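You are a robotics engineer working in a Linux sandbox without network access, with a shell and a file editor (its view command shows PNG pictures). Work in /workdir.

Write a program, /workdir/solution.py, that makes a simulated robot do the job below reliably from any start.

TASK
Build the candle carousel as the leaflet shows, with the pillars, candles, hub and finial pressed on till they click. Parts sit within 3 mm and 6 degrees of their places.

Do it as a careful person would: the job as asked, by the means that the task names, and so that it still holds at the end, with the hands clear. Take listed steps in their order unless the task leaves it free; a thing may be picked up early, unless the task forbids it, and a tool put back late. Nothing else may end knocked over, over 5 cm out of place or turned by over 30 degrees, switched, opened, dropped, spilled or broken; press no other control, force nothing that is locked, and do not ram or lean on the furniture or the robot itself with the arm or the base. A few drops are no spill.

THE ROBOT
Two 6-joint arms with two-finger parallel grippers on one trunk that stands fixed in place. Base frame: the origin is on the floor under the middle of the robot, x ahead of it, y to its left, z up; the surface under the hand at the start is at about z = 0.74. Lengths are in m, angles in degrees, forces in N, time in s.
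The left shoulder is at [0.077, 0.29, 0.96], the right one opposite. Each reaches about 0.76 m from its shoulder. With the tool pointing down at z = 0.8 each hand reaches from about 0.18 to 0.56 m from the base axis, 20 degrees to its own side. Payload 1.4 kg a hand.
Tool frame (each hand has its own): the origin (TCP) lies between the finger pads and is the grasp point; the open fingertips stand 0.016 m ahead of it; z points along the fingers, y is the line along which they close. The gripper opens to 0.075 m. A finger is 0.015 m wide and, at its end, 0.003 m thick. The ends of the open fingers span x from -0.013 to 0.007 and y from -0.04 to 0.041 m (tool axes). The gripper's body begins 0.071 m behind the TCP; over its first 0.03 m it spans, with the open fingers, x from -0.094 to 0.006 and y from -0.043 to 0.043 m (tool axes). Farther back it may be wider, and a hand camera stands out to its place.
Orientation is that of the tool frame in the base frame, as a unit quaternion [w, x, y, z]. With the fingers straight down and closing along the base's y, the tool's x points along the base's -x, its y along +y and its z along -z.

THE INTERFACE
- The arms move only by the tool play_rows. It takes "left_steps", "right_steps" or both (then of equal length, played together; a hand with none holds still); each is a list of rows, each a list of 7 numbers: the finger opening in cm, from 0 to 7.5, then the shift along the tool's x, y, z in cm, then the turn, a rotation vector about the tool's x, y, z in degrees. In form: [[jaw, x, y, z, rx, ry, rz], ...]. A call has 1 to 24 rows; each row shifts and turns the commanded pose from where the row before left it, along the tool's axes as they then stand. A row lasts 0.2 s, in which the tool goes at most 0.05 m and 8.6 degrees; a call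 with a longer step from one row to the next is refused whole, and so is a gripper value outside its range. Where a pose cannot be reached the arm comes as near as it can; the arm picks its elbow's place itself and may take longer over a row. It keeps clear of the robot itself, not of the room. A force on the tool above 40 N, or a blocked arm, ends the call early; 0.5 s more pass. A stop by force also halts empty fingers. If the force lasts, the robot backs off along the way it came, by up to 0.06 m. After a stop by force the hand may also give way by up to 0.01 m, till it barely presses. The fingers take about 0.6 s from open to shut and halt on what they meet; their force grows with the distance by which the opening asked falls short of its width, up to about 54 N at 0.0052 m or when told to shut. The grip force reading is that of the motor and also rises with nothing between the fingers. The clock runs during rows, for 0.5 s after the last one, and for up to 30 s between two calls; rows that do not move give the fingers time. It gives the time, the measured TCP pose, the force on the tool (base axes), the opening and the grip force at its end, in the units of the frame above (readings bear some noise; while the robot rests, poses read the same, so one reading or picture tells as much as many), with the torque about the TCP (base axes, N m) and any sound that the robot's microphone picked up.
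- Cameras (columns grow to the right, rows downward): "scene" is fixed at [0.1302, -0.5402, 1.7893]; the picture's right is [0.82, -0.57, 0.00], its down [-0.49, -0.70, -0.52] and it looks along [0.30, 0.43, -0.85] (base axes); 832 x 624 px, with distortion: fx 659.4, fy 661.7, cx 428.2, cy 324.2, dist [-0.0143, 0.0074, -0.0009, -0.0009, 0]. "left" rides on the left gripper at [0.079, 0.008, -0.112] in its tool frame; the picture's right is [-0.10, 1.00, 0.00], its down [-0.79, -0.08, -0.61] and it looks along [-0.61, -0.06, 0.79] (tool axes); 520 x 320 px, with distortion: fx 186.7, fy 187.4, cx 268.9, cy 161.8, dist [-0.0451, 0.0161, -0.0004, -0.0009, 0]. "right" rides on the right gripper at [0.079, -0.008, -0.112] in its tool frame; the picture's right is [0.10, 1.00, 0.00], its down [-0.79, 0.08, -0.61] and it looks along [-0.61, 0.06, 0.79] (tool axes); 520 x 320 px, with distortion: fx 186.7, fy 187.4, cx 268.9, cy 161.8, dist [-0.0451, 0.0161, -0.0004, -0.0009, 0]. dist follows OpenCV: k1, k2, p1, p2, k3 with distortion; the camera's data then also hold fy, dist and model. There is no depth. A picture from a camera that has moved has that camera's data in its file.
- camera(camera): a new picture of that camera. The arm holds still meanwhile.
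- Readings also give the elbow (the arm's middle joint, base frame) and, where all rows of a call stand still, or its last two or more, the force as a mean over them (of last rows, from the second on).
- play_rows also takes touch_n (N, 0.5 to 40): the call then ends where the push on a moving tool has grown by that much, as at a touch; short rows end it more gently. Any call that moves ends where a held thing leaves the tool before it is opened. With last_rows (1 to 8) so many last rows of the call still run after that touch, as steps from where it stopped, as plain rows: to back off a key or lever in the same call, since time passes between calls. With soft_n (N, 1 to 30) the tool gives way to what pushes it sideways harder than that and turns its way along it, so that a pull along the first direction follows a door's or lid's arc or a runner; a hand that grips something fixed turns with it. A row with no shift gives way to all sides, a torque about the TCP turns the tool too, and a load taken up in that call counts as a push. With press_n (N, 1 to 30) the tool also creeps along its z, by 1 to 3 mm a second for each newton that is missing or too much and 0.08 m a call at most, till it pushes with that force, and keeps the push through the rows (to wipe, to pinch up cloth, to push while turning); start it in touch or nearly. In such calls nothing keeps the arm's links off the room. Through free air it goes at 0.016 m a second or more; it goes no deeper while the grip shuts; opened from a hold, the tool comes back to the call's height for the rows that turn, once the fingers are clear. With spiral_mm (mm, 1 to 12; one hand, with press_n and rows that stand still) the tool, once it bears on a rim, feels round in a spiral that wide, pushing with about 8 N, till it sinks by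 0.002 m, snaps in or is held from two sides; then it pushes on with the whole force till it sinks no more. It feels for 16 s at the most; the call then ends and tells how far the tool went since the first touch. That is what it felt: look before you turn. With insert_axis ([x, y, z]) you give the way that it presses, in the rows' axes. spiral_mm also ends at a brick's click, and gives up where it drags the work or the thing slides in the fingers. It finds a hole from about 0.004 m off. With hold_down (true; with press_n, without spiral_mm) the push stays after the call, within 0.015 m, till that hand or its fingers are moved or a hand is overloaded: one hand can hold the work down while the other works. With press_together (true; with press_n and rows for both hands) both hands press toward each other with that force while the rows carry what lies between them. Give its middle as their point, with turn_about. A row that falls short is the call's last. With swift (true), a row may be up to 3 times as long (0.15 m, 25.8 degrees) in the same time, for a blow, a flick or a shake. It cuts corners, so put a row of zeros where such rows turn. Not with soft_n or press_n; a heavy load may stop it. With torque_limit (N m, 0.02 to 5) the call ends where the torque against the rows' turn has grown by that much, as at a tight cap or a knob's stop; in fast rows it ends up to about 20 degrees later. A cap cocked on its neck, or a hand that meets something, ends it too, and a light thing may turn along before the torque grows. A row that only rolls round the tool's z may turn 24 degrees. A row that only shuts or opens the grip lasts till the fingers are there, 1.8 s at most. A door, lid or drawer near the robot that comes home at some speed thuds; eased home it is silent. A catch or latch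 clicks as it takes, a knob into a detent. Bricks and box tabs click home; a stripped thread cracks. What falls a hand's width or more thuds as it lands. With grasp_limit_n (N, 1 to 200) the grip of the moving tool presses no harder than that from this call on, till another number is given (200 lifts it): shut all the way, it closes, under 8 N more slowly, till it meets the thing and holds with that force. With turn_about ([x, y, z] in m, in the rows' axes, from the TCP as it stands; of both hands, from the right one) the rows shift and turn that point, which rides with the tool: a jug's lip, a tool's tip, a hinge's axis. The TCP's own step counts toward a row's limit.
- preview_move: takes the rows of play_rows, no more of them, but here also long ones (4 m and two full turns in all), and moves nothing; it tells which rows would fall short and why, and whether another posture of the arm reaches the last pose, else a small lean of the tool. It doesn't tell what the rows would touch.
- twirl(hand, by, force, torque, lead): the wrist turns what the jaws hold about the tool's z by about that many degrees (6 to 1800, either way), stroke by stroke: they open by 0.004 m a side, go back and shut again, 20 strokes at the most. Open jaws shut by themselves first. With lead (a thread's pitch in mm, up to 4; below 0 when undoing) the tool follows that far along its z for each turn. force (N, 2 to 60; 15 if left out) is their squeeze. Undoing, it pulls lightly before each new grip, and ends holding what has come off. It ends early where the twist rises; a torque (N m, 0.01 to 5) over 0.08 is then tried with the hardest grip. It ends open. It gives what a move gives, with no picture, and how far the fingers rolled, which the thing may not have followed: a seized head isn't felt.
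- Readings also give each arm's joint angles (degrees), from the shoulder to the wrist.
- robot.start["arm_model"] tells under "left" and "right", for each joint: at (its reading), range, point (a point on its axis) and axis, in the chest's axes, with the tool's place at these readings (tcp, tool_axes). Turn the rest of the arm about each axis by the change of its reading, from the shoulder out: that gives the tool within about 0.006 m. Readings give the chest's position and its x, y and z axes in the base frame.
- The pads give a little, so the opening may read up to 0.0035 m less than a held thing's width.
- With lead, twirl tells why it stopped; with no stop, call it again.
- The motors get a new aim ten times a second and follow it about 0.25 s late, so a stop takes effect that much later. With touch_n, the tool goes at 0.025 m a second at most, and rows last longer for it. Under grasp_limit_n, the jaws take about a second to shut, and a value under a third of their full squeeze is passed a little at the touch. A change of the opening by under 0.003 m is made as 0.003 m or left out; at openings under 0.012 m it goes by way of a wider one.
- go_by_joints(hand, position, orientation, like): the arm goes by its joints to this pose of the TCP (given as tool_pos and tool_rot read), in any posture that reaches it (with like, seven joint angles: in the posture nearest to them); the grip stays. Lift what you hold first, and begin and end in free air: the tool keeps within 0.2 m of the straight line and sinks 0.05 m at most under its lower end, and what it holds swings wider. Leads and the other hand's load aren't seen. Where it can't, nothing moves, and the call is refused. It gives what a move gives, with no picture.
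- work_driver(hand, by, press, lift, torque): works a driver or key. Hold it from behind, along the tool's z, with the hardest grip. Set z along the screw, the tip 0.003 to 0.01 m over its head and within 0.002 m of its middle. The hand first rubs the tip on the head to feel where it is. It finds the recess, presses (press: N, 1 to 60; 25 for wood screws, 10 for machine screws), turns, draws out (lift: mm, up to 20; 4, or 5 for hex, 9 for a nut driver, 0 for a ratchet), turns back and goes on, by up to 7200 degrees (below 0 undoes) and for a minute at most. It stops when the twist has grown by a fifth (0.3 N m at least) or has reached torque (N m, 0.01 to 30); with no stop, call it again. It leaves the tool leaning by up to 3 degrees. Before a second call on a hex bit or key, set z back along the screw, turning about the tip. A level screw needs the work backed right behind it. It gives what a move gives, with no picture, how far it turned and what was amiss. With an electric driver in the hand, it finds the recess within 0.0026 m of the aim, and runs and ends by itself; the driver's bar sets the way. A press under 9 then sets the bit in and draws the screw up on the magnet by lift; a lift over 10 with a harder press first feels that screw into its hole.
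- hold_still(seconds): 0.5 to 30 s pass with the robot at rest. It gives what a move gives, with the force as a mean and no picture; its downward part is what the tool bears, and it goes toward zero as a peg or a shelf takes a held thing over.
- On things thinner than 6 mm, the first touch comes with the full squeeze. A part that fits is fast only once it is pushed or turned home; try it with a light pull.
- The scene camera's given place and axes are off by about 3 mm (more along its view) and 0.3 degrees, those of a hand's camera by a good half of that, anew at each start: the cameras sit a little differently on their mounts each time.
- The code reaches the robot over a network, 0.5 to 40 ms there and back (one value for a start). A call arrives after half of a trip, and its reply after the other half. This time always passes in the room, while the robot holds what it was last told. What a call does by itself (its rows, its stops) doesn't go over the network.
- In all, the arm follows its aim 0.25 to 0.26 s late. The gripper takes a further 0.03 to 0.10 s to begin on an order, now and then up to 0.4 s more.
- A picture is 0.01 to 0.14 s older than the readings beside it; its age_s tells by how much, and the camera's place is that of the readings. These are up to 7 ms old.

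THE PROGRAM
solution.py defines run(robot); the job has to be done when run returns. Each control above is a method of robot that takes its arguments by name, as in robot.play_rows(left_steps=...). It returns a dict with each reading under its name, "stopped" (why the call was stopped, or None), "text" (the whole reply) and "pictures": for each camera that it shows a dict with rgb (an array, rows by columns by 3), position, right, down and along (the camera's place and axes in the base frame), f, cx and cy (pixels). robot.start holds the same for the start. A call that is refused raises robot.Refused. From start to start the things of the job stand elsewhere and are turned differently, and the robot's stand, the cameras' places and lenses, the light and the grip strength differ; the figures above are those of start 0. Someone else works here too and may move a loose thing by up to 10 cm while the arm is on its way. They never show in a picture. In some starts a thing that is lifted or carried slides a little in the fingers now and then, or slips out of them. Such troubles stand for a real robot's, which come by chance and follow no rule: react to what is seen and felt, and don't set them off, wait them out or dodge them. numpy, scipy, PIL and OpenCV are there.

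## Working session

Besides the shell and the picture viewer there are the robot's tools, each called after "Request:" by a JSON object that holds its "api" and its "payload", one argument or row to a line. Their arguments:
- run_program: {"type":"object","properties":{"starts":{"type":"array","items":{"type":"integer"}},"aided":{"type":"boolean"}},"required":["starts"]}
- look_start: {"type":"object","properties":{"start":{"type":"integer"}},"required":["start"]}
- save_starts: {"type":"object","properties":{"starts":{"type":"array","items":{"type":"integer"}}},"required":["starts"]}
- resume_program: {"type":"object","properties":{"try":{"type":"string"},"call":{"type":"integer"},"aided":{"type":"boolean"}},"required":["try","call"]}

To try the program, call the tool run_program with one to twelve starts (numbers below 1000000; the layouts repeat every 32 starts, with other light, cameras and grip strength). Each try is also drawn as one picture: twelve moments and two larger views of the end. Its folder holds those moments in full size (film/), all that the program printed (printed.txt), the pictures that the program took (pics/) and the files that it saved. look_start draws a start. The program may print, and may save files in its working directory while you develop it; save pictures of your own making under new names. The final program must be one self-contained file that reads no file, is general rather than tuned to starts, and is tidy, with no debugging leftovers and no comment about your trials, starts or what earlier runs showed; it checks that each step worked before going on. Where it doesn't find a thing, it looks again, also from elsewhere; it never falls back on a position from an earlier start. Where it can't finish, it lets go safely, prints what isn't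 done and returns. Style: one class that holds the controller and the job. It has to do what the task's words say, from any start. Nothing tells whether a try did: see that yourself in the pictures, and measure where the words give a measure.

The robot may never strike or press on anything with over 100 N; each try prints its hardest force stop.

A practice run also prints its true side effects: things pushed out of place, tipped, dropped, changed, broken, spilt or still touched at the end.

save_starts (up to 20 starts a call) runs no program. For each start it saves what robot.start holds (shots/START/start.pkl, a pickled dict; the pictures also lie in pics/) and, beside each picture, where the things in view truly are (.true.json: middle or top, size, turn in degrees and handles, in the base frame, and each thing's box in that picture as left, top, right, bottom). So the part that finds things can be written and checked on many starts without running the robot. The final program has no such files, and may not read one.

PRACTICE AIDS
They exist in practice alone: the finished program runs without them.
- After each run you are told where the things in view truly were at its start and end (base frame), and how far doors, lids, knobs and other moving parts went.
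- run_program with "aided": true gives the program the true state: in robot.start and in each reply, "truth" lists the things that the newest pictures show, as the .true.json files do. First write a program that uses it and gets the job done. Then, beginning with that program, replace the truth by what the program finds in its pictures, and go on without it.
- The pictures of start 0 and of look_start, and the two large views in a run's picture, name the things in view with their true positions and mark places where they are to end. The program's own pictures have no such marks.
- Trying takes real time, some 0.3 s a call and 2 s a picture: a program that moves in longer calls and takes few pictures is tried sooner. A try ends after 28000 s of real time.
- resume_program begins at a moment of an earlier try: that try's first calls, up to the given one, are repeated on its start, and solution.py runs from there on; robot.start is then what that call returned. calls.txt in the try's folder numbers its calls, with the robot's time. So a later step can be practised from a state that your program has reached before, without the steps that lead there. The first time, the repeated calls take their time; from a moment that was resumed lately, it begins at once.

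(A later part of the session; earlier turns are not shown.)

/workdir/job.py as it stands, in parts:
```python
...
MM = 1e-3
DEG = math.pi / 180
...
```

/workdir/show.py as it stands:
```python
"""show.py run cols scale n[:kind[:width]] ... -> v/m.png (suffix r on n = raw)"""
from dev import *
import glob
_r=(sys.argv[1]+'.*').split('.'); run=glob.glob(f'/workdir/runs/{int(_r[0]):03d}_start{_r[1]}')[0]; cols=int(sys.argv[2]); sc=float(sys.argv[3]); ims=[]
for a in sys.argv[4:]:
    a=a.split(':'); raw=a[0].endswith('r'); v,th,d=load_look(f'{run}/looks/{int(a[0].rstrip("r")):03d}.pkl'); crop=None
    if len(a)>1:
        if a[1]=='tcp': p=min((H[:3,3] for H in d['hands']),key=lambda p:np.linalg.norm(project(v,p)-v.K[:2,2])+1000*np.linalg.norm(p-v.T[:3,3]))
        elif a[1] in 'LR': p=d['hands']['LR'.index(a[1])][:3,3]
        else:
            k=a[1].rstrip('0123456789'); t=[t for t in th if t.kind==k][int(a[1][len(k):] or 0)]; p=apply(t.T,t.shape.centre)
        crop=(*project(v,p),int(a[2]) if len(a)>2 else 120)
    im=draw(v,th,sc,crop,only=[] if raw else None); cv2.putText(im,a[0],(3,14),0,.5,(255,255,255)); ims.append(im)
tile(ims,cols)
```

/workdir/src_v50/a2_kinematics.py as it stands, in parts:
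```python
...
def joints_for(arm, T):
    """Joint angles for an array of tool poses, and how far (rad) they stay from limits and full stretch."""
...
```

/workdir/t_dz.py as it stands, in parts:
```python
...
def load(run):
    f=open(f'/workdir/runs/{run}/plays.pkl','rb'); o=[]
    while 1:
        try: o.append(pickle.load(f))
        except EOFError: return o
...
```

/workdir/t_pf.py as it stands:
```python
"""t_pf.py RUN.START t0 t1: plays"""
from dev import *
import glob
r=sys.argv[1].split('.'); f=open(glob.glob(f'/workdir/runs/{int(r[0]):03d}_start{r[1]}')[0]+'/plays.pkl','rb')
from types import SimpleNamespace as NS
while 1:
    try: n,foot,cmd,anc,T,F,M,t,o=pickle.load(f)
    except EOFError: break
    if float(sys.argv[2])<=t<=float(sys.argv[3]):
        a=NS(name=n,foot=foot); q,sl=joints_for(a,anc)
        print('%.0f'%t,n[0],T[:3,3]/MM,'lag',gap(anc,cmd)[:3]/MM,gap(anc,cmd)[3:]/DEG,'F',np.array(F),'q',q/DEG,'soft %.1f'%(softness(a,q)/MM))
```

```bash
cd /workdir; sed -n '420,456p' runs/050_start27/log.txt | sed 's/  */ /g; s/\[ /[/g' | cut -c1-260;  python3 t_pf.py 50.27 700 750 | cut -c1-200
```

```text
[696] RELEASED vane 0.88/170 [0.6 0.1 0.8] tilt 2.5

[696] CHECKPOINT c502 call 502 real 915 robot 382
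[696] STEP vane
[696] LOOK 129 scene moved [0. -0. 0. 0. 0. 0.] 0.53s 
[696] POKE vane -30 cost 0.1
[703] LOOK 130 left moved [0. -0. 0.1 0.2 -0.1 0.2] 0.68s fing 0.18/61 fing 0.32/53
[709] pick turntable [0. 0. 0. 0. 0. 6.] 0 89 116
[709] LOOK 131 left moved [-0.4 -0.7 1.2 0. -0.1 0.1] 2.00s fing 0.17/61 fing 0.26/55

[709] CHECKPOINT c509 call 509 real 929 robot 389
[709] STEP vane
[709] LOOK 132 scene moved [0. -0. 0. 0. 0. 0.] 1.68s tree 0.47/26
[709] POKE vane -15 cost 0.1
[713] LOOK 133 left moved [0.9 0.9 -0.1 0.1 -0. 0. ] 1.96s pill 0.53/20 fing 0.19/61 fing 0.33/52
[720] pick turntable [0. 0. 0. 0. 0. 6.] 0 136 174
[720] LOOK 134 left moved [-0.1 0. 0.5 -0.1 -0.1 0.2] 1.46s fing 0.18/61 fing 0.23/53

[720] CHECKPOINT c517 call 517 real 948 robot 395
[720] STEP vane
[720] LOOK 135 scene moved [0. -0. 0. 0. 0. 0.] 1.81s tree 0.50/20 cand 0.53/17 yoke 0.54/74
[720] MOVE vane left cost 1.5 from [296. 348. 764.9] to hub [417.9 5. 959.8] grip [24. 0. 5.4] [-0.3 0. -0.9] [0. 1. 0.]
[727] LOOK 136 left moved [0.3 -0.4 0.1 -0.1 -0. -0.1] 1.51s 
[727] confirm vane 0.94/110 True [0. 0.1 0. ] [0.1 -0. -0. ]
[729] LOOK 137 left moved [-0.1 -0.6 0. -0.1 0. -0.1] 0.51s fing 0.21/100 fing 0.51/78
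[729] near 0.74/114
[731] shut 10.9 9.8 [-0.1 -0.8 -0.2]
[736] LOOK 138 left moved [0.2 0.6 -0.5 0.1 -0.2 0.2] 0.78s vane 0.95/43 tray 0.45/213
[736] DRAWN tray 0.59/422 [2.8 1.3 12.8] [0.4 -1.1 0.8]
[745] LOOK 139 left moved [-0. -0.1 -0.4 0.2 0.1 -0.1] 1.66s base 0.31/175 vane 0.18/59 vane 0.04/149 cand 0.08/22 yoke 0.10/94 vane 0.07/71 vane 0.06/81 hub 0.02/161 tray 0.02/285
[745] load 0.18/59
[745] SLID? 10 0.20/12 0.14/8
[745] LOOK 140 scene moved [0. -0. 0. 0. 0. -0.] 0.70s base 0.09/276 pill 0.22/32 tree 0.03/20 turn 0.08/50 vane 0.03/90 cand 0.41/20 tree 0.08/25 cand 0.04/20 cand 0.17/16 yoke 0.06/91 vane 0.00/93 vane 0.00/97 hub 0.05/107 tray 0.00/432 vane 0.31/24
[745] DOUBT base 0.09/276 0.11 0.54 [436. 9.8 740.3]
[745] DOUBT tray 0.00/432 -1.00 1.00 [370.5 267.5 739.5]
[745] DOUBT vane 0.00/93 -1.00 1.00 [292.6 194.7 765.2]
[745] DOUBT vane 0.00/97 -1.00 1.00 [295.4 270.2 765.1]
703 l [ 387.    -3.9 1013.2] lag [-1.  -1.1 -0. ] [-0.   0.  -0.5] F [ 7.1 -7.1  6. ] q [ 49.   25.1  66.7  65.6  92.  -53.8] soft 4.4
705 l [385.8  -4.3 972.9] lag [-0.4 -0.6  0.7] [-0.3 -0.  -0.4] F [ 2.6 -3.6  2. ] q [ 49.2  23.8  77.9  55.8  92.1 -53.9] soft 4.4
708 l [384.4  26.9 974.5] lag [ 0.2 -1.3 -1. ] [0.5 0.  0.1] F [-2.2  2.6 -0.6] q [ 46.1  17.5  86.2  53.1  90.4 -57. ] soft 4.3
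709 l [ 384.3   28.6 1016.4] lag [ 0.2 -1.7 -1.9] [ 0.1  0.1 -0.1] F [-6.3  6.  -6.2] q [ 45.9  17.9  76.1  62.6  90.4 -57.2] soft 4.2
713 l [ 382.7   15.6 1015.5] lag [ 0.7  0.4 -2. ] [ 0.5 -0.   0.3] F [1.2 0.  0.3] q [ 47.3  20.1  73.6  63.2  90.8 -56. ] soft 4.3
716 l [382.8  15.5 970.9] lag [-0.  -0.1  2.4] [-0.  -0.5  0.3] F [-0.2  1.8  0.7] q [ 47.4  19.9  83.7  54.   90.8 -56. ] soft 4.2
716 l [382.9  15.8 971.8] lag [ 0.1 -0.3  3.7] [-0.3 -0.4  0.3] F [-2.9  5.6 -2.3] q [ 47.7  19.9  83.6  54.1  91.4 -55.7] soft 4.2
719 l [386.8  33.4 972.2] lag [ 0.5 -0.5  1.3] [ 0.1 -0.2  0. ] F [-2.3  3.  -1.3] q [ 45.3  17.4  86.9  53.   90.4 -57.7] soft 4.2
720 l [ 385.8   34.  1010.9] lag [ 0.8 -0.7  1.1] [0.2 0.2 0.1] F [-1.8  1.2 -1.7] q [ 45.3  17.5  78.   61.6  90.4 -57.8] soft 4.2
727 l [340.  345.7 818.8] lag [-2.3  1.  -1.3] [0.  0.7 0.1] F [-0.4 -0.5  0.3] q [-6.7 39.9 96.1 63.4 93.9 -6.3] soft 2.6
729 l [323.9 346.4 781.8] lag [-1.2  1.  -0.6] [-0.   0.1 -0.1] F [-0.8  0.3  0.2] q [ -7.3  42.3 102.4  55.2  94.   -6.3] soft 2.5
730 l [323.6 347.1 781.5] lag [-1.9  1.1 -0.7] [ 0.   0.2 -0. ] F [ 4.4 -0.2  0.1] q [ -7.5  42.3 102.4  55.1  94.1  -6.5] soft 2.5
731 l [322.8 346.5 781.1] lag [-1.1  1.7 -0.3] [ 0.2  0.2 -0.4] F [-1.1 -0.7  0.7] q [ -7.6  42.2 102.7  54.9  93.8  -6.3] soft 2.5
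736 l [325.4 347.3 794.4] lag [-6.1 -0.9  9.4] [-0.3  1.7 -0.5] F [ 1.4 -1.  -3.8] q [ -7.7  38.  104.6  54.   93.8  -6. ] soft 2.3
738 l [330.9 349.1 813.1] lag [-5.5 -1.3 10.8] [-0.4  1.4 -0.5] F [ 0.8 -0.3 -5.4] q [ -7.8  35.2 103.4  56.7  93.9  -5.6] soft 2.2
745 l [ 383.9    7.2 1007.4] lag [  8.2 -10.1   8.1] [-2.3 -2.7 -0.8] F [ 4.1 -6.8  2.6] q [  55.7   30.2   64.4   81.1  109.7 -100.2] soft 4.2
749 l [ 387.     5.4 1002.6] lag [ 5.4 -8.6  0.5] [-2.1 -1.7 -0.6] F [-3.6  4.9 -1.5] q [  55.8   29.9   66.4   78.5  110.6 -100.1] soft 4.3
```

```bash
cd /workdir; export OMP_NUM_THREADS=1; python3 show.py 50.27 2 1.25 137 138 139r 140r:base:416
```

```text
(no output)
```

View /workdir/v/m.png

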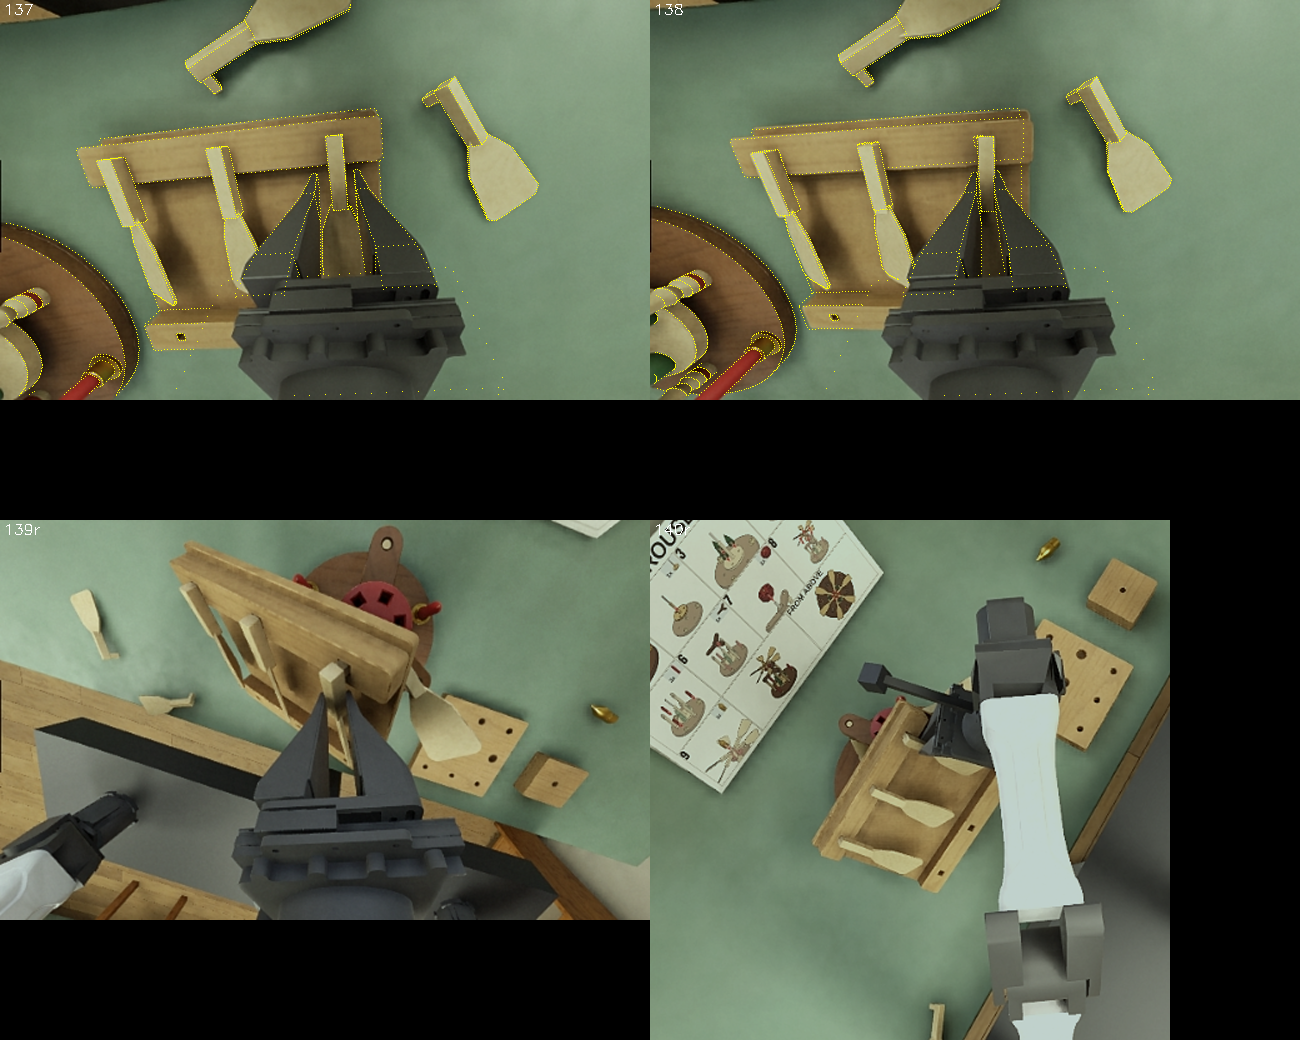

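```bash
cd /workdir; grep -h -E "DRAWN" runs/04[3-9]*/log.txt runs/050*/log.txt | sed 's/  */ /g; s/\[ /[/g' | awk '{k=$3; split($4,a,"/"); b=int(a[1]*10); c[k" "b]++} END{for(x in c) print x, c[x]}' | sort; grep -E "DRAWN tray" runs/04[3-9]*/log.txt runs/050*/log.txt | sed 's/  */ /g; s/\[ /[/g; s/runs.//; s/.log.txt//' | awk '{split($4,a,"/"); if (a[1]<0.8 || $7+0<15) print}' | head -60
```

```text
rack 1 3
rack 6 2
rack 7 29
rack 8 102
rack 9 40
tray 4 1
tray 5 2
tray 6 10
tray 7 23
tray 8 5
tray 9 1
043_start15:[931] DRAWN tray 0.71/307 [4.2 0.7 19.6] [-0.2 -0.9 0.3]
043_start16:[1027] DRAWN tray 0.78/579 [2.4 0.3 20.2] [-0.4 -0.7 0.4]
043_start16:[1065] DRAWN tray 0.75/561 [4.4 -0.2 21.4] [-0.3 -1.1 -0.2]
043_start16:[1259] DRAWN tray 0.69/267 [2.7 -0.7 18.7] [-0.2 -0.4 0.1]
043_start7:[708] DRAWN tray 0.71/308 [3.2 -0.8 20.3] [-0.2 -0.9 -0.3]
043_start9:[811] DRAWN tray 0.69/555 [5. 1. 20.2] [0.1 -0.9 -0.2]
043_start9:[847] DRAWN tray 0.71/532 [2.4 -1.1 21. ] [-0.1 -0.9 -0.4]
049_start17:[745] DRAWN tray 0.55/409 [3.7 -2. 19.8] [-0.4 -0.6 -0.3]
049_start17:[793] DRAWN tray 0.75/206 [6.3 0.5 21.7] [-0.4 -1.6 -0.3]
049_start18:[1033] DRAWN tray 0.74/541 [-1.8 -0.2 17.9] [-0.5 0.2 0.1]
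049_start19:[1157] DRAWN tray 0.72/446 [-2.2 -1.2 17.3] [-0.4 0.5 -0.3]
049_start22:[848] DRAWN tray 0.62/459 [-1.6 1. 17.4] [-0.1 0.3 0.3]
049_start23:[1016] DRAWN tray 0.77/299 [-4.1 -0.8 20.5] [-0.6 0.9 0.1]
049_start24:[710] DRAWN tray 0.74/481 [4.6 -1.1 22.2] [-0.5 -1.1 0.3]
049_start24:[764] DRAWN tray 0.72/479 [3.7 0.1 19.7] [-0.6 -1.1 0.5]
049_start24:[837] DRAWN tray 0.67/218 [6.4 -1.2 22.7] [-0.5 -1.3 0. ]
049_start25:[757] DRAWN tray 0.63/631 [4.1 -0.4 20.4] [0.1 -1.1 -0.5]
049_start25:[1034] DRAWN tray 0.74/538 [1. -0.9 19.2] [0. -0.2 0. ]
050_start0:[796] DRAWN tray 0.67/300 [3.1 -1.6 19.1] [-0.1 -0.7 -0.3]
050_start1:[890] DRAWN tray 0.71/306 [2.6 -1.3 19.6] [-0.1 -0.6 -0.1]
050_start1:[954] DRAWN tray 0.69/451 [-1.3 -0.6 19.7] [-0.2 0.4 0. ]
050_start19:[778] DRAWN tray 0.77/523 [3.4 -0.8 21.3] [0. -1.2 -0.3]
050_start20:[678] DRAWN tray 0.71/263 [3.5 0.1 19.7] [-0.2 -0.7 -0.2]
050_start20:[714] DRAWN tray 0.76/535 [3.5 0.6 19.9] [-0. -0.6 -0.1]
050_start24:[736] DRAWN tray 0.76/486 [3.6 -1.1 22.4] [-0.8 -1.1 0.1]
050_start24:[971] DRAWN tray 0.70/247 [4.5 -1.3 21.3] [-0.2 -1. -0.1]
050_start26:[889] DRAWN tray 0.74/636 [1.6 -0.9 21.8] [0.3 -0.8 -0.5]
050_start26:[955] DRAWN tray 0.77/502 [2.1 -0.9 21.3] [0.1 -0.9 0. ]
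050_start27:[736] DRAWN tray 0.59/422 [2.8 1.3 12.8] [0.4 -1.1 0.8]
050_start27:[1031] DRAWN tray 0.46/319 [1.1 -5.2 8.8] [-1.3 -0.4 0.3]
050_start29:[894] DRAWN tray 0.62/298 [2.4 0.1 19. ] [-0.2 -0.5 -0. ]
050_start30:[706] DRAWN tray 0.74/527 [2.1 0.3 19.9] [-0.3 -1. 0.5]
050_start30:[754] DRAWN tray 0.73/557 [3.5 0.7 23.1] [0. -0.9 0.2]
050_start30:[832] DRAWN tray 0.65/276 [3.5 -3.1 22. ] [-0.4 -1.2 -0.4]
050_start31:[818] DRAWN tray 0.73/343 [4.7 -2. 21.3] [-0.5 -1.1 -0.1]
050_start31:[871] DRAWN tray 0.69/307 [3.5 -0.7 20.5] [-0. -0.8 0. ]
```

```bash
cd /workdir; cat src/a2_kinematics.py; ls runs/050_start30/*.ck runs/050_start19/*.ck | sed 's/runs.//' | tr '\n' ' ' | sed 's/050_start[0-9]*.//g'; python3 - <<'E'
import json,glob
out=[]
for k in range(32):
    f=glob.glob(f'/workdir/shots/{k}/pics/*scene*.true.json')
    if not f: continue
    d=json.load(open(f[0])); d=d if isinstance(d,list) else d.get('things',d)
    for t in d:
        if 'base' in t['name']: out.append((k,[round(v*1000) for v in (t.get('middle') or t.get('top'))[:2]],t.get('turn')));break
print(sorted(out,key=lambda o:-o[1][0]))
E
```

```text
from a_geometry import *
# ---------------------------------------------------------------- arm kinematics

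SIDE = {"left": -1, "right": 1}
SHOULDER = np.array([0.0201, 0, 0.0409])                    # from the first joint
UPPER_ARM, FOREARM, WRIST_LINK = 0.264, np.array([0.245, 0, 0.06]), 0.0741
WRIST_TO_TCP = np.array([0.0441, 0, 0.1663])                # tool axes
FLANGE_TO_TOOL = np.array([[0, 0, 1], [0, 1, 0], [-1, 0, 0.0]])
JOINT_RANGE = np.array([(-110, 110), (-30, 118), (2, 175), (-88, 88), (2, 178), (-118, 118)]) * DEG


def linkage(arm, q):
    """Points and axes of the six joints, and the tool's pose, for an array of joint angles."""
    side, q = SIDE[arm.name], np.moveaxis(q, -1, 0)
    turret = about(Z, side * q[0])
    upper = turret @ about(Y, q[1])
    fore = upper @ about(Y, q[2] - math.pi / 2)
    link = fore @ about(Y, q[3])
    wrist = link @ about(Z, -side * (q[4] - math.pi / 2))
    tool = wrist @ about(X, side * q[5]) @ FLANGE_TO_TOOL
    shoulder = arm.foot + turret @ SHOULDER
    elbow = shoulder + UPPER_ARM * upper[..., 2]
    knuckle = elbow + fore @ FOREARM
    centre = knuckle + WRIST_LINK * link[..., 0]
    points = np.stack([arm.foot + 0 * centre, shoulder, elbow, knuckle, centre, centre], -2)
    axes = np.stack([side * turret[..., 2], *[turret[..., 1]] * 3, -side * link[..., 2], side * wrist[..., 0]], -2)
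    return points, axes, pose(centre + tool @ WRIST_TO_TCP, tool)


def joints_for(arm, T):
    """Joint angles for an array of tool poses, and how far (rad) they stay from limits and full stretch."""
    side = SIDE[arm.name]
    centre = T[..., :3, 3] - T[..., :3, :3] @ WRIST_TO_TCP - arm.foot
    heading = np.arctan2(centre[..., 1], centre[..., 0])
    M = about(Z, -heading) @ T[..., :3, :3] @ FLANGE_TO_TOOL.T
    pitch, swivel = np.arctan2(-M[..., 2, 0], M[..., 0, 0]), np.arcsin(np.clip(M[..., 1, 0], -1, 1))
    roll = np.arctan2(-M[..., 1, 2], M[..., 1, 1])
    out = np.hypot(centre[..., 0], centre[..., 1]) - SHOULDER[0] - WRIST_LINK * np.cos(pitch)
    up = centre[..., 2] - SHOULDER[2] + WRIST_LINK * np.sin(pitch)
    length, kink = np.linalg.norm(FOREARM), math.atan2(FOREARM[2], FOREARM[0])
    cosine = (out ** 2 + up ** 2 - UPPER_ARM ** 2 - length ** 2) / (2 * UPPER_ARM * length)
    bend = np.arccos(np.clip(cosine, -1, 1))
    q2 = np.arctan2(out, up) - np.arctan2(length * np.sin(bend), UPPER_ARM + length * np.cos(bend))
    q3 = bend + kink
    q = np.stack([side * heading, q2, q3, pitch - q2 - q3 + math.pi / 2, math.pi / 2 - side * swivel, side * roll], -1)
    room = np.minimum(q - JOINT_RANGE[:, 0], JOINT_RANGE[:, 1] - q).min(-1)
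    return q, np.minimum(room, np.where(cosine < 1, 0.5 * (bend - 12 * DEG), -cosine))


# The readings miss joint offsets, sag under the arm's weight, offsets of tool and foot, and a passing slack.
LINK_MASSES = ((2, 0.65), (3, 0.6), (4, 0.35), (5, 0.7))     # the joint at which each lies, kg
SAG = np.array([0, 0, 0.5, 1.0]) * DEG                      # per N m, joints 2 to 5
SLACK = np.r_[[0.7 * MM] * 3, [0.25 * DEG] * 3]
ARM_SPREAD = np.r_[np.array([1, 1, 1, 2.5, 2.5, 2.5]) * DEG, np.array([0.15, 0.2, 1, 1.5]) * DEG,
                   [1.5 * MM] * 3, [0.5 * DEG] * 3, [5 * MM] * 3, [0.4 * DEG] * 3, SLACK]


def error_basis(arm, q):
    """How each of the errors above nudges the tool at these joint angles."""
    points, axes, T = linkage(arm, q)
    tcp, R = T[..., :3, 3], T[..., :3, :3]
    jacobian = np.concatenate([np.cross(axes, tcp[..., None, :] - points), axes], -1).swapaxes(-1, -2)
    centres = np.concatenate([points[..., :5, :], (tcp - R @ [0.044, 0, 0.1])[..., None, :]], -2)
    torque = sum((np.cross(centres[..., at, None, :] - points, -9.81 * mass * Z) * axes).sum(-1) * (np.arange(6) < at)
                 for at, mass in LINK_MASSES)
    tool, foot, same = (np.tile(np.eye(6), q.shape[:-1] + (1, 1)) for _ in range(3))
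    tool[..., :3, :3] = tool[..., 3:, 3:] = R
    foot[..., :3, 3:] = -skew(tcp - arm.foot)
    return np.concatenate([jacobian, (jacobian * torque[..., None, :])[..., 1:5], tool, foot, same], -1)


def reading_for(arm, T):
    """What the arm reads when its tool truly has the poses T."""
    reading = T
    for _ in range(2):
        reading = nudged(T, -error_basis(arm, joints_for(arm, reading)[0]) @ arm.hand.error)
    return reading


GIVE = np.array([0.75, 0.75, 0.75, 6.3, 6.3, 6.3]) * DEG     # of the soft joints, per N m


def straining(arm, tool, point, force):
    """The commands under which the soft arm, its tool truly at this pose, bears straight down at a point."""
    points, axes, _ = linkage(arm, joints_for(arm, tool)[0])
    torques = np.multiply.outer(force, np.cross(point - points, axes)[:, 2])
    return linkage(arm, joints_for(arm, reading_for(arm, tool))[0] + torques * GIVE)[2]


def softness(arm, q):
    """How far the command has to lead the tool for each newton that it bears down with."""
    points, axes, T = linkage(arm, q)
    return np.cross(T[..., None, :3, 3] - points, axes)[..., 2] ** 2 @ GIVE


def tool_pose(reply, name):
    return pose(reply[name + "_tool_pos"], Rotation.from_quat(np.roll(reply[name + "_tool_rot"], -1)).as_matrix())
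c1016.ck c1017.ck c1024.ck c125.ck c159.ck c200.ck c238.ck c24.ck c271.ck c306.ck c344.ck c379.ck c436.ck c447.ck c455.ck c462.ck c493.ck c502.ck c509.ck c517.ck c529.ck c584.ck c593.ck c602.ck c61.ck c612.ck c664.ck c718.ck c769.ck c790.ck c801.ck c811.ck c844.ck c852.ck c860.ck c869.ck c878.ck c899.ck c911.ck c925.ck c930.ck c940.ck c96.ck c980.ck c123.ck c131.ck c164.ck c198.ck c227.ck c23.ck c262.ck c295.ck c327.ck c355.ck c418.ck c425.ck c432.ck c440.ck c471.ck c501.ck c508.ck c551.ck c565.ck c597.ck c60.ck c620.ck c653.ck c675.ck c684.ck c715.ck c735.ck c754.ck c763.ck c812.ck c821.ck c822.ck c829.ck c838.ck c839.ck c848.ck c862.ck c879.ck c896.ck c897.ck c908.ck c909.ck c93.ck c942.ck c949.ck Traceback (most recent call last):
  File "<stdin>", line 8, in <module>
TypeError: 'NoneType' object is not subscriptable
```

```bash
cd /workdir; python3 - <<'E'
import json,glob
out=[]
for k in range(32):
    f=glob.glob(f'/workdir/shots/{k}/pics/*scene*.true.json')
    if not f: continue
    d=json.load(open(f[0])); d=d if isinstance(d,list) else d.get('things',d)
    if k==0: print(d[0])
    for t in d:
        if 'base' in t['name']:
            p=[v for v in t.values() if isinstance(v,list) and len(v)==3][0]
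            out.append((k,round(p[0]*1000),round(p[1]*1000)));break
print(sorted(out,key=lambda o:-o[1]))
E
grep -n "def hand_axes" -A8 src/a_geometry.py; cat pops.py; python3 pops.py '[45][90]' | cut -c1-200 | head -70
```

```text
{'name': 'carousel base', 'centre': [0.504, 0.101, 0.756], 'size': [0.23, 0.23, 0.032], 'yaw': -93.0, 'tilt': 0, 'foot_top_z': [0.74, 0.772], 'box': [399, 236, 460, 332]}
[(3, 561, 4), (19, 559, -4), (26, 552, 97), (30, 550, -3), (24, 547, -3), (16, 532, 21), (31, 522, 107), (9, 514, 35), (20, 513, 170), (25, 510, 92), (4, 505, 9), (0, 504, 101), (12, 501, 42), (7, 492, 49), (2, 484, 85), (22, 478, 35), (18, 472, 11), (17, 470, 96), (1, 461, 112), (15, 461, -43), (5, 455, -12), (11, 452, -9), (28, 443, 5), (14, 440, 10), (27, 437, 13), (13, 425, 42), (10, 423, 157), (29, 415, 39), (23, 413, 67), (6, 409, 116), (8, 409, 110), (21, 378, 0)]
112:def hand_axes(heading, pitch=0.0):
113-    """Tool axes with level jaws; a positive pitch swings the fingers from down toward the heading."""
114-    return about(Z, heading) @ about(-Y, pitch) @ np.diag([-1.0, 1, -1])
import glob,sys,re
for f in sorted(glob.glob('runs/0%s_start*/log.txt'%sys.argv[1]),key=lambda p:(p[:9],int(p.split('start')[1].split('/')[0]))):
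    cur='';out=[];nv=0;prev=''
    L=open(f).read().split('\n')
    for i,l in enumerate(L):
        w=l.split()
        if len(w)>2 and w[1] in('MOVE','REPRESS','POKE'):
            cur=w[1][0].lower()+w[2][:3]
            if w[1]=='MOVE' and w[2]=='vane': cur+=str(nv+1)+('t' if ' to table' in l or ' to tray' in l else 'f' if l.rstrip().endswith('[0. 1. 0.]') or re.search(r'\[ ?0\. +1\. +-?0\.3\]$',l.rstrip()) else 'r')
            phase='app'
        if len(w)>2 and w[1]=='RELEASED' and w[2]=='vane' and cur[-1]!='t': nv+=1
        if 'heard' in l and 'pop' in l:
            nxt=next((x.split()[1] for x in L[i+1:] if len(x.split())>1 and x.split()[1]!='play'),'')
            out.append('%s:%s%s(%d-%d)'%(cur,w[3] if 'firm' not in l else 'F'+w[3],nxt[:4],l.count('pop'),l.count('snap')))
    print(f[5:].split('/')[0].replace('_start','.'),' '.join(out))
040.0 myok:1down(1-0) myok:1down(1-0) myok:2down(1-1) mhub:1down(3-0)
049.8 myok:1down(1-0) myok:1down(2-0) mfin:4LOOK(2-0) rpil:F20push(2-1)
049.10 myok:1down(1-0) myok:1down(1-0)
049.17 myok:1down(1-0) myok:1down(1-0) myok:1down(1-1)
049.18 
049.19 myok:1down(1-0) myok:1down(1-0) myok:1down(1-1) myok:1down(1-0) mvan2r:1down(2-0) rpil:F23push(1-1) rpil:F20push(1-0)
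049.20 mhub:F23push(3-0)
049.22 myok:1down(1-0) mhub:1down(2-0)
049.23 myok:1down(2-0) myok:1down(1-2)
049.24 mvan4f:F7push(3-0)
049.25 myok:1down(1-0) mhub:1down(1-0)
050.0 myok:1down(1-0)
050.1 myok:1down(2-0)
050.19 myok:1down(1-0) myok:1down(1-0) mhub:F23push(2-0) mhub:F23push(1-1) rpil:7CHEC(1-0) mvan1f:1down(3-0) mvan5r:1down(3-0) mfin:F1LOOK(2-0) mfin:4LOOK(1-0)
050.20 
050.24 mvan5r:1down(3-0) mvan5r:1down(2-0)
050.25 
050.26 myok:1down(1-0) myok:1down(1-0) mvan1f:1down(2-0) mvan1f:1down(1-0) mvan2f:1down(2-0) mvan3r:1down(2-0)
050.27 rpil:6push(1-0) rpil:F20push(1-0) rpil:F20push(1-1) mvan3r:27LOOK(1-0) rpil:5push(1-0) rpil:F20push(1-0)
050.28 
050.29 
050.30 myok:1down(1-0) myok:1down(1-0) myok:1down(1-0) mvan6r:4LOOK(2-0)
050.31 myok:1down(2-0)
```

```bash
cd /workdir; for r in 050_start19 050_start24 050_start26 050_start30 049_start19 049_start24; do grep -E "MOVE vane|heard: .*pop|down |home |push " runs/$r/log.txt | sed 's/  */ /g; s/\[ /[/g' | awk '/MOVE vane/{m=$0; on=1} on&&/pop/{if(m!="")print "  " m; m=""; print; n=2; next} n>0{print; n--}' | cut -c1-330; echo; done | head -70
```

```text
  [757] MOVE vane left cost 0.4 from [376.4 363.3 764.5] to hub [561.2 -17.6 959.9] grip [24. 0. 5.4] [0.8 0. -0.6] [0. 1. 0.]
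[790] play l 1 at [572.8 -28.7 981.4] w 9.0 heard: pop, pop, pop
[798] down 18 -1.0,0.3,1.4/0.0 1.8,-1.6,-1.0/0.0 1.1,-1.0,-0.6/0.0 2.2,-0.5,-1.0/0.3 1.2,-0.8,-0.8/0.7 0.1,-1.2,-1.2/1.0 0.3,-0.8,-1.2/1.3 0.0,-1.2,-0.9/1.7 0.0,-0.2,-1.0/2.0 -0.2,0.9,-0.9/2.4 -2.1,-0.1,-2.0/2.7 -0.9,1.3,-1.7/2.7 -0.5,1.1,-1.6/3.0
[812] down 15 -0.2,-0.0,2.2/0.0 0.2,-0.6,0.1/0.0 -0.0,-0.7,-2.5/0.0 -0.1,-1.2,-3.3/0.0 -0.4,-1.3,-5.3/0.0 0.5,-1.8,-6.4/0.0 0.3,-1.5,-6.9/0.0 0.1,-0.8,-7.7/0.3 0.1,-0.8,-7.6/0.3
  [1150] MOVE vane left cost 3.2 from [592. 518.6 751.3] to hub [530.9 2.8 959.5] grip [24. 0. 5.4] [-0.6 0.2 -0.7] askew turns [-0. -1. -0.3]
[1186] play l 1 at [502.6 13.4 980.5] w 9.0 heard: pop, pop, pop
[1186] down 8 0.2,0.3,0.6/0.0 1.8,-0.4,-4.3/0.0 1.9,-0.9,-10.7/0.0
[1186] home [2. -0.8 1.3] [0.1 0.1 0.2] soft 7.6
  [1432] MOVE vane left cost 4.1 from [574.6 708.7 751.3] to hub [529.7 -5.3 959.8] grip [24. 0. 5.4] [-0.6 0.2 -0.7] askew turns [-0. -1. -0.3]
[1525] play r 1 {'firm': True} at [534.5 -1.1 980. ] w 31.5 heard: pop, pop
[1526] play r 4 at [499.4 8.2 988.7] w 31.5 heard: pop

  [1024] MOVE vane left cost 3.1 from [436.5 540.1 752.6] to hub [535.9 16.5 960.8] grip [24. 0. 5.4] [-0.6 0.2 -0.7] askew turns [-0. -1. -0.3]
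[1050] play l 1 at [515.4 39.4 985.1] w 9.2 heard: pop, pop, pop
[1056] down 13 -0.7,-1.1,1.0/0.0 2.1,-2.4,0.6/0.0 0.5,-0.5,0.5/0.5 -0.3,-0.2,-0.3/1.0 -0.3,-0.3,-0.6/1.0 -0.1,-0.5,-0.2/1.5 -0.3,-0.4,-1.0/2.0 0.0,-0.4,-1.2/2.0 -0.7,0.8,-1.3/2.5 -0.4,1.1,-1.8/3.0
[1067] down 10 0.6,0.1,1.0/0.0 1.8,-0.8,0.8/0.0 1.6,-0.8,0.4/0.5 1.9,-0.1,-0.1/1.0 1.7,-0.4,0.2/1.5 1.2,-0.5,-0.3/2.0 0.4,-1.2,-0.5/2.5 1.0,0.2,-1.0/3.0
[1077] play l 1 at [515.2 39. 985.5] w 9.2 heard: pop, pop
[1081] down 13 1.1,-0.1,1.5/0.0 1.8,-1.3,1.3/0.0 1.0,0.7,-0.4/0.5 1.4,-0.1,0.1/0.2 1.5,0.2,-0.1/0.7 1.7,-0.9,-0.4/1.2 -4.8,2.9,-11.2/1.7
[1081] home [-4.6 1.1 0.8] [0.7 1.1 0.1] soft 6.8

  [60] MOVE vane left cost 5.4 from [312.5 759.6 752.8] to table [332.4 50. 752.3] grip [7. 0. 5.4] [-0.4 0.5 -0.8] askew turns 0.075 [0. -0.9 -0.5]
[818] play r 1 at [539.3 107.5 918. ] w 26.9 heard: pop
[818] play r 1 at [539.3 107.6 917.8] w 26.9 heard: pop
[819] down 12 -0.1,-0.1,2.9/0.0 2.2,-0.9,1.5/0.0 0.0,0.1,-1.7/0.0 0.5,0.1,-3.8/0.0 0.5,0.2,-4.0/0.0 -0.2,-0.2,-9.5/0.4
[819] home [-0.2 -0.1 0.3] [-0.2 0.2 0. ] soft 9.7
  [872] MOVE vane left cost -0.5 from [378.2 478.1 765. ] to hub [563.1 106.4 959.8] grip [24. 0. 5.4] [0.8 0. -0.6] [0. 1. 0.]
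[901] play l 1 at [580. 100.2 981.3] w 9.0 heard: pop, pop
[902] play l 1 at [577.8 102. 976.5] w 9.0 heard: pop
[904] down 11 -0.1,-0.6,3.1/0.0 1.4,-0.1,1.6/0.0 1.1,-1.7,2.0/0.0 1.7,-1.1,1.7/0.4 -0.7,0.7,-2.8/0.8 -1.7,0.8,-7.3/0.4 0.8,0.7,-9.2/0.2 0.5,-0.0,-8.4/0.1
[904] home [0.4 -0. 3.6] [0.1 -0.5 0.1] soft 9.0
  [937] MOVE vane left cost -0.2 from [378.9 328.3 765.9] to hub [563.3 107.9 959.7] grip [24. 0. 5.4] [0.8 0. -0.6] [0. 1. 0.]
[972] play l 1 at [578.1 105. 981.6] w 9.0 heard: pop, pop
[974] down 14 -0.4,-0.1,1.5/0.0 0.2,-0.6,0.5/0.0 0.6,-0.8,0.1/0.0 1.0,0.0,-0.5/0.4 1.0,-0.4,-0.7/0.4 1.5,-1.8,-0.6/0.8 -1.8,1.8,-5.4/1.3 -0.1,-0.4,-11.5/0.6
[974] home [-0.1 -0.5 0.5] [0.1 -0.3 0. ] soft 8.2
  [1033] MOVE vane left cost 2.8 from [331.4 52. 752.2] to hub [526.4 112.1 959.8] grip [24. 0. 5.4] [-0.6 0.2 -0.7] askew turns [-0. -1. -0.3]
[1066] play l 1 at [488.1 116.1 972. ] w 9.1 heard: pop, pop
[1066] down 15 -0.8,0.1,3.2/0.0 -0.8,-0.6,0.2/0.0 0.5,-0.5,-0.5/0.0 1.2,-0.2,-0.2/0.0 1.1,-0.4,-0.3/0.6 0.6,-1.5,-0.4/1.2 1.1,0.8,-0.8/1.8 0.8,0.6,-0.9/2.4 -4.9,1.7,-12.4/3.0
[1066] home [-4.6 1.5 -0.4] [0.7 1.3 0.1] soft 5.6

  [1152] MOVE vane left cost 3.4 from [542.2 507. 752.4] to hub [535.2 18. 960.3] grip [24. 0. 5.4] [-0.6 0.2 -0.7] askew turns [-0. -1. -0.3]
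[1194] play l 4 at [514.6 38.3 1008.4] w 8.8 heard: pop, pop
[1202] down 7 -1.2,1.0,1.8/0.0 2.2,-0.5,-0.3/0.0 2.7,-1.1,-0.7/0.0 -1.7,1.3,-7.8/0.5 0.2,0.7,-10.8/0.2
[1202] home [0.2 0.7 1.2] [-0.2 -0.1 0. ] soft 7.0

  [703] MOVE vane left cost 3.2 from [481.3 448.4 751.2] to hub [531.4 7.6 959.8] grip [21. 0. 5.4] [-0.6 0.2 -0.7] askew turns [-0. -1. -0.3]
[740] play l 1 at [503.1 31.4 969. ] w 9.0 heard: pop, pop
[740] down 12 -0.9,0.3,2.0/0.0 1.0,-1.1,-0.5/0.0 2.5,-0.7,-0.4/0.0 2.7,0.6,-0.9/0.5 1.4,-0.9,-1.0/0.9 0.9,-1.2,-1.3/1.4 0.9,-0.3,-1.2/1.8 -5.3,5.9,-12.7/2.3
[740] home [-5.2 5.8 -0.7] [0.4 0.8 0.1] soft 7.5
[768] play r 23 {'firm': True} at [605.5 -13.1 912.5] w 0.0 heard: pop, snap
[768] push 20.0 [-1.2 0.1 -2.4] 1
[782] play r 20 {'firm': True} at [500.3 -55.9 914.8] w 0.0 heard: pop
[782] push 15 [-0.9 -0.7 -0. ] 0
[787] push 20 [-0.6 -0.4 -1.8] 1

  [814] MOVE vane left cost 6.8 from [538.7 221.4 764.8] to hub [565.9 -6.2 960.3] grip [34. 0. 5.4] [0.8 0. -0.6] [0. 1. 0.]
[854] play l 7 {'firm': True} at [587.2 -20. 970.4] w 9.2 heard: pop, pop, pop
[854] push 2.5 [1.2 -1.3 -1.6] 0
[856] MOVE vane left cost 10.9 from [421.7 316.5 759.6] to table [368.1 439.5 752.3] grip [21. 0. 5.4] [-0.3 0.5 -0.8] askew [0. 0.9 0.5]
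```

```bash
cd /workdir; export OMP_NUM_THREADS=1; cat > t_fr.py <<'E'
from dev import *
import glob,types
def plays(run):
    f=open(glob.glob(f'/workdir/runs/{run}/plays.pkl')[0],'rb'); out=[]
    while True:
        try: out.append(pickle.load(f))
        except EOFError: return out
def joints(p):
    arm=types.SimpleNamespace(name=p[0],foot=p[1]); return arm,joints_for(arm,p[2])[0],joints_for(arm,p[3])[0]
if __name__=='__main__':
    np.set_printoptions(precision=2,suppress=True,linewidth=200,floatmode='fixed',sign=' ')
    t0,t1=map(float,sys.argv[2:4]); last=None
    for p in plays(sys.argv[1]):
        if t0<=p[7]<=t1:
            arm,c,r=joints(p)
            if last is not None: print('%.1f'%p[7],'dc',(c-last[0])/DEG,'dq',(r-last[1])/DEG,'lag',(c-r)/DEG,'dp',((p[3]-last[2])[:3,3]/MM).round(1))
            else: print(r/DEG)
            last=c,r,p[3]
E
python3 t_fr.py 050_start26 1050 1068 | sed 's/\[ /[/g'; python3 t_fr.py 050_start19 778 799| sed 's/\[ /[/g'
```

```text
[ 26.37   23.39   76.16   44.12  103.09   16.72]
1055.8 dc [-0.01 -0.00  2.84 -2.73  0.48  0.16] dq [0.30 -0.06  3.03 -2.74  0.66  0.35] lag [0.00 -0.11 -0.06 -0.12  0.16  0.26] dp [-0.80  -0.60 -13.10]
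1056.9 dc [0.34  0.40  0.01 -0.32 -0.00  0.14] dq [0.14  0.08 -0.17  0.04  0.30  0.27] lag [0.21  0.21  0.12 -0.48 -0.15  0.13] dp [0.30 -0.70  0.50]
1057.6 dc [0.14  0.07  0.15 -0.19  0.09  0.12] dq [0.29 -0.05  0.27 -0.27  0.17  0.11] lag [0.06  0.34 -0.00 -0.40 -0.24  0.14] dp [-0.80 -1.90 -0.70]
1058.3 dc [-0.07  0.02  0.22 -0.26 -0.04 -0.05] dq [-0.12  0.15 -0.09 -0.12 -0.17 -0.07] lag [0.11  0.20  0.30 -0.53 -0.10  0.17] dp [1.00  0.10 -0.50]
1059.0 dc [-0.02 -0.10  0.60 -0.51 -0.01 -0.02] dq [0.08 -0.12  0.61 -0.74  0.07  0.14] lag [-0.00  0.23  0.29 -0.30 -0.18  0.00] dp [0.20 -0.80 -1.40]
1059.8 dc [-0.08 -0.23  0.50 -0.28 -0.04 -0.06] dq [-0.18  0.00  0.59 -0.45 -0.05 -0.14] lag [0.10  0.00  0.20 -0.13 -0.17  0.08] dp [0.10  1.60 -2.90]
1060.5 dc [0.08 -0.09  0.55 -0.46  0.05  0.06] dq [0.17  0.13  0.39 -0.05  0.18  0.18] lag [0.01 -0.21  0.36 -0.53 -0.30 -0.04] dp [-1.50 -0.40 -3.30]
1061.2 dc [-0.03  0.14  0.63 -0.77 -0.02 -0.03] dq [-0.01 -0.14  0.99 -1.07 -0.20 -0.10] lag [-0.02  0.07 -0.00 -0.23 -0.12  0.03] dp [0.00 -0.50 -3.10]
1061.9 dc [-0.00  0.01  0.75 -0.77  0.00 -0.00] dq [-0.04  0.08  0.16 -0.45  0.09  0.03] lag [0.02 -0.00  0.59 -0.55 -0.21  0.00] dp [1.20  0.00 -0.80]
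1062.6 dc [-0.00  0.01  0.15 -0.17  0.00 -0.00] dq [-0.05 -0.00  0.03 -0.16  0.05  0.03] lag [0.07  0.01  0.71 -0.56 -0.26 -0.03] dp [0.70  0.30  0.20]
1063.3 dc [-0.00  0.21  0.10  0.66 -0.13  0.00] dq [-0.00 -0.16  0.33 -0.32 -0.10 -0.11] lag [0.07  0.39  0.48  0.43 -0.29  0.09] dp [-0.20 -0.10 -0.20]
1064.0 dc [0.00  0.22  0.20  0.55 -0.12  0.00] dq [0.19 -0.06  0.17 -0.17  0.18  0.24] lag [-0.11  0.67  0.51  1.15 -0.59 -0.14] dp [-0.50 -1.10 -0.20]
1064.8 dc [-0.02  0.18  0.28  0.51 -0.14 -0.01] dq [-0.22 -0.17  0.37 -0.31  0.04 -0.13] lag [0.09  1.01  0.42  1.96 -0.77 -0.02] dp [0.50  2.10 -0.40]
1065.5 dc [0.02  0.21  0.26  0.50 -0.11  0.01] dq [0.04 -0.04  0.10 -0.05  0.03  0.04] lag [0.07  1.25  0.59  2.51 -0.91 -0.05] dp [-0.30 -0.20 -0.20]
1066.2 dc [0.00  0.22  0.23  0.52 -0.12  0.01] dq [0.04  0.62  0.53  0.83 -0.36 -0.03] lag [0.03  0.85  0.29  2.21 -0.67 -0.01] dp [-5.10   1.10 -10.00]
[-14.55   5.45 155.10 -33.57  79.89 -10.39]
783.8 dc [ 45.67   38.27 -103.67   63.60    1.59    3.15] dq [ 45.68   38.66 -104.78   65.44    1.16    3.08] lag [-0.00 -0.99  0.16 -0.60  0.34  0.02] dp [177.40 -404.60  180.30]
785.5 dc [-0.66 -3.13  8.86 -7.57 -2.28 -1.10] dq [-0.40 -3.90  8.79 -7.66 -1.48 -0.77] lag [-0.26 -0.22  0.23 -0.51 -0.45 -0.30] dp [-1.90  1.90 -0.70]
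786.5 dc [-0.71  0.29  0.07 -0.34 -0.67 -0.32] dq [-0.70 -0.01  0.12 -0.31 -0.66 -0.37] lag [-0.27  0.08  0.18 -0.54 -0.47 -0.26] dp [3.60  4.70  0.30]
787.2 dc [0.20 -0.01  0.27 -0.28  0.17  0.11] dq [0.16 -0.01  0.07 -0.07  0.13  0.09] lag [-0.23  0.09  0.39 -0.74 -0.43 -0.24] dp [-0.70 -1.20 -0.20]
788.0 dc [0.08 -0.03  0.57 -0.55  0.07  0.04] dq [-0.03 -0.17  0.42 -0.77 -0.08 -0.02] lag [-0.12  0.23  0.53 -0.53 -0.29 -0.18] dp [0.90 -0.40  1.00]
788.7 dc [0.08 -0.28  0.56 -0.29  0.07  0.04] dq [0.02  0.12  0.62 -0.14 -0.05  0.07] lag [-0.07 -0.17  0.48 -0.67 -0.17 -0.21] dp [-1.20  0.20 -5.40]
789.4 dc [0.08  0.02  0.88 -0.90  0.07  0.04] dq [0.12 -0.23  1.79 -1.54  0.06 -0.03] lag [-0.11  0.09 -0.44 -0.03 -0.16 -0.13] dp [-1.10 -0.70 -6.20]
790.1 dc [0.01  0.00  1.50 -1.50 -0.00 -0.00] dq [0.04  0.01  1.03 -1.96  0.00 -0.04] lag [-0.14  0.08  0.03  0.43 -0.16 -0.10] dp [2.20 -1.80 -1.80]
790.8 dc [0.00 -0.17  0.78 -0.60  0.00 -0.00] dq [-0.01 -0.40  0.68 -0.45  0.04  0.06] lag [-0.13  0.31  0.13  0.28 -0.19 -0.16] dp [-0.70  0.60  0.50]
791.6 dc [0.00  0.09  0.09  0.39  0.03  0.00] dq [-0.09 -0.03  0.27 -0.46  0.02  0.05] lag [-0.04  0.43 -0.04  1.12 -0.18 -0.21] dp [1.00  0.60 -0.30]
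792.3 dc [0.03 -0.01  0.45  0.12  0.05  0.02] dq [0.08 -0.08  0.03  0.17 -0.00 -0.05] lag [-0.09  0.50  0.38  1.08 -0.12 -0.14] dp [-1.00 -0.40  0.10]
793.0 dc [0.00  0.11  0.11  0.34  0.04 -0.01] dq [0.08 -0.33  0.72 -0.55 -0.08 -0.03] lag [-0.16  0.94 -0.23  1.96 -0.00 -0.11] dp [-1.20 -0.50 -0.30]
793.7 dc [-0.00  0.18  0.13  0.26  0.03 -0.00] dq [-0.01 -0.02  0.03 -0.01  0.14  0.04] lag [-0.16  1.14 -0.13  2.24 -0.11 -0.15] dp [0.20  0.40  0.00]
794.5 dc [0.01  0.14  0.12  0.31  0.04 -0.00] dq [0.06 -0.10  0.16 -0.17  0.08  0.03] lag [-0.22  1.38 -0.18  2.72 -0.15 -0.19] dp [-0.30 -0.40  0.30]
795.2 dc [-0.00  0.15  0.05  0.36  0.04  0.00] dq [-0.11  0.00 -0.07  0.23 -0.09 -0.03] lag [-0.11  1.52 -0.06  2.86 -0.02 -0.16] dp [0.10  1.00 -0.20]
795.9 dc [-0.01  0.12  0.16  0.28  0.03 -0.00] dq [-0.12  0.14 -0.50  0.74 -0.19 -0.13] lag [0.00  1.50  0.59  2.40  0.20 -0.03] dp [-0.10  1.00  0.00]
796.6 dc [0.01  0.17  0.02  0.38  0.04 -0.00] dq [0.16 -0.06  0.23  0.04  0.02  0.18] lag [-0.15  1.73  0.39  2.74  0.22 -0.20] dp [-1.70 -1.10 -1.20]
797.3 dc [-0.04  0.12  0.05 -0.16 -0.03 -0.02] dq [-0.17  0.10 -0.27  0.21 -0.05 -0.15] lag [-0.01  1.74  0.70  2.37  0.24 -0.08] dp [1.20  1.40  0.30]
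798.0 dc [0.02  0.20 -0.08  0.44  0.04  0.00] dq [0.04  0.14 -0.28  0.18  0.08 -0.13] lag [-0.04  1.80  0.89  2.63  0.20  0.06] dp [0.30 -0.30  0.00]
```

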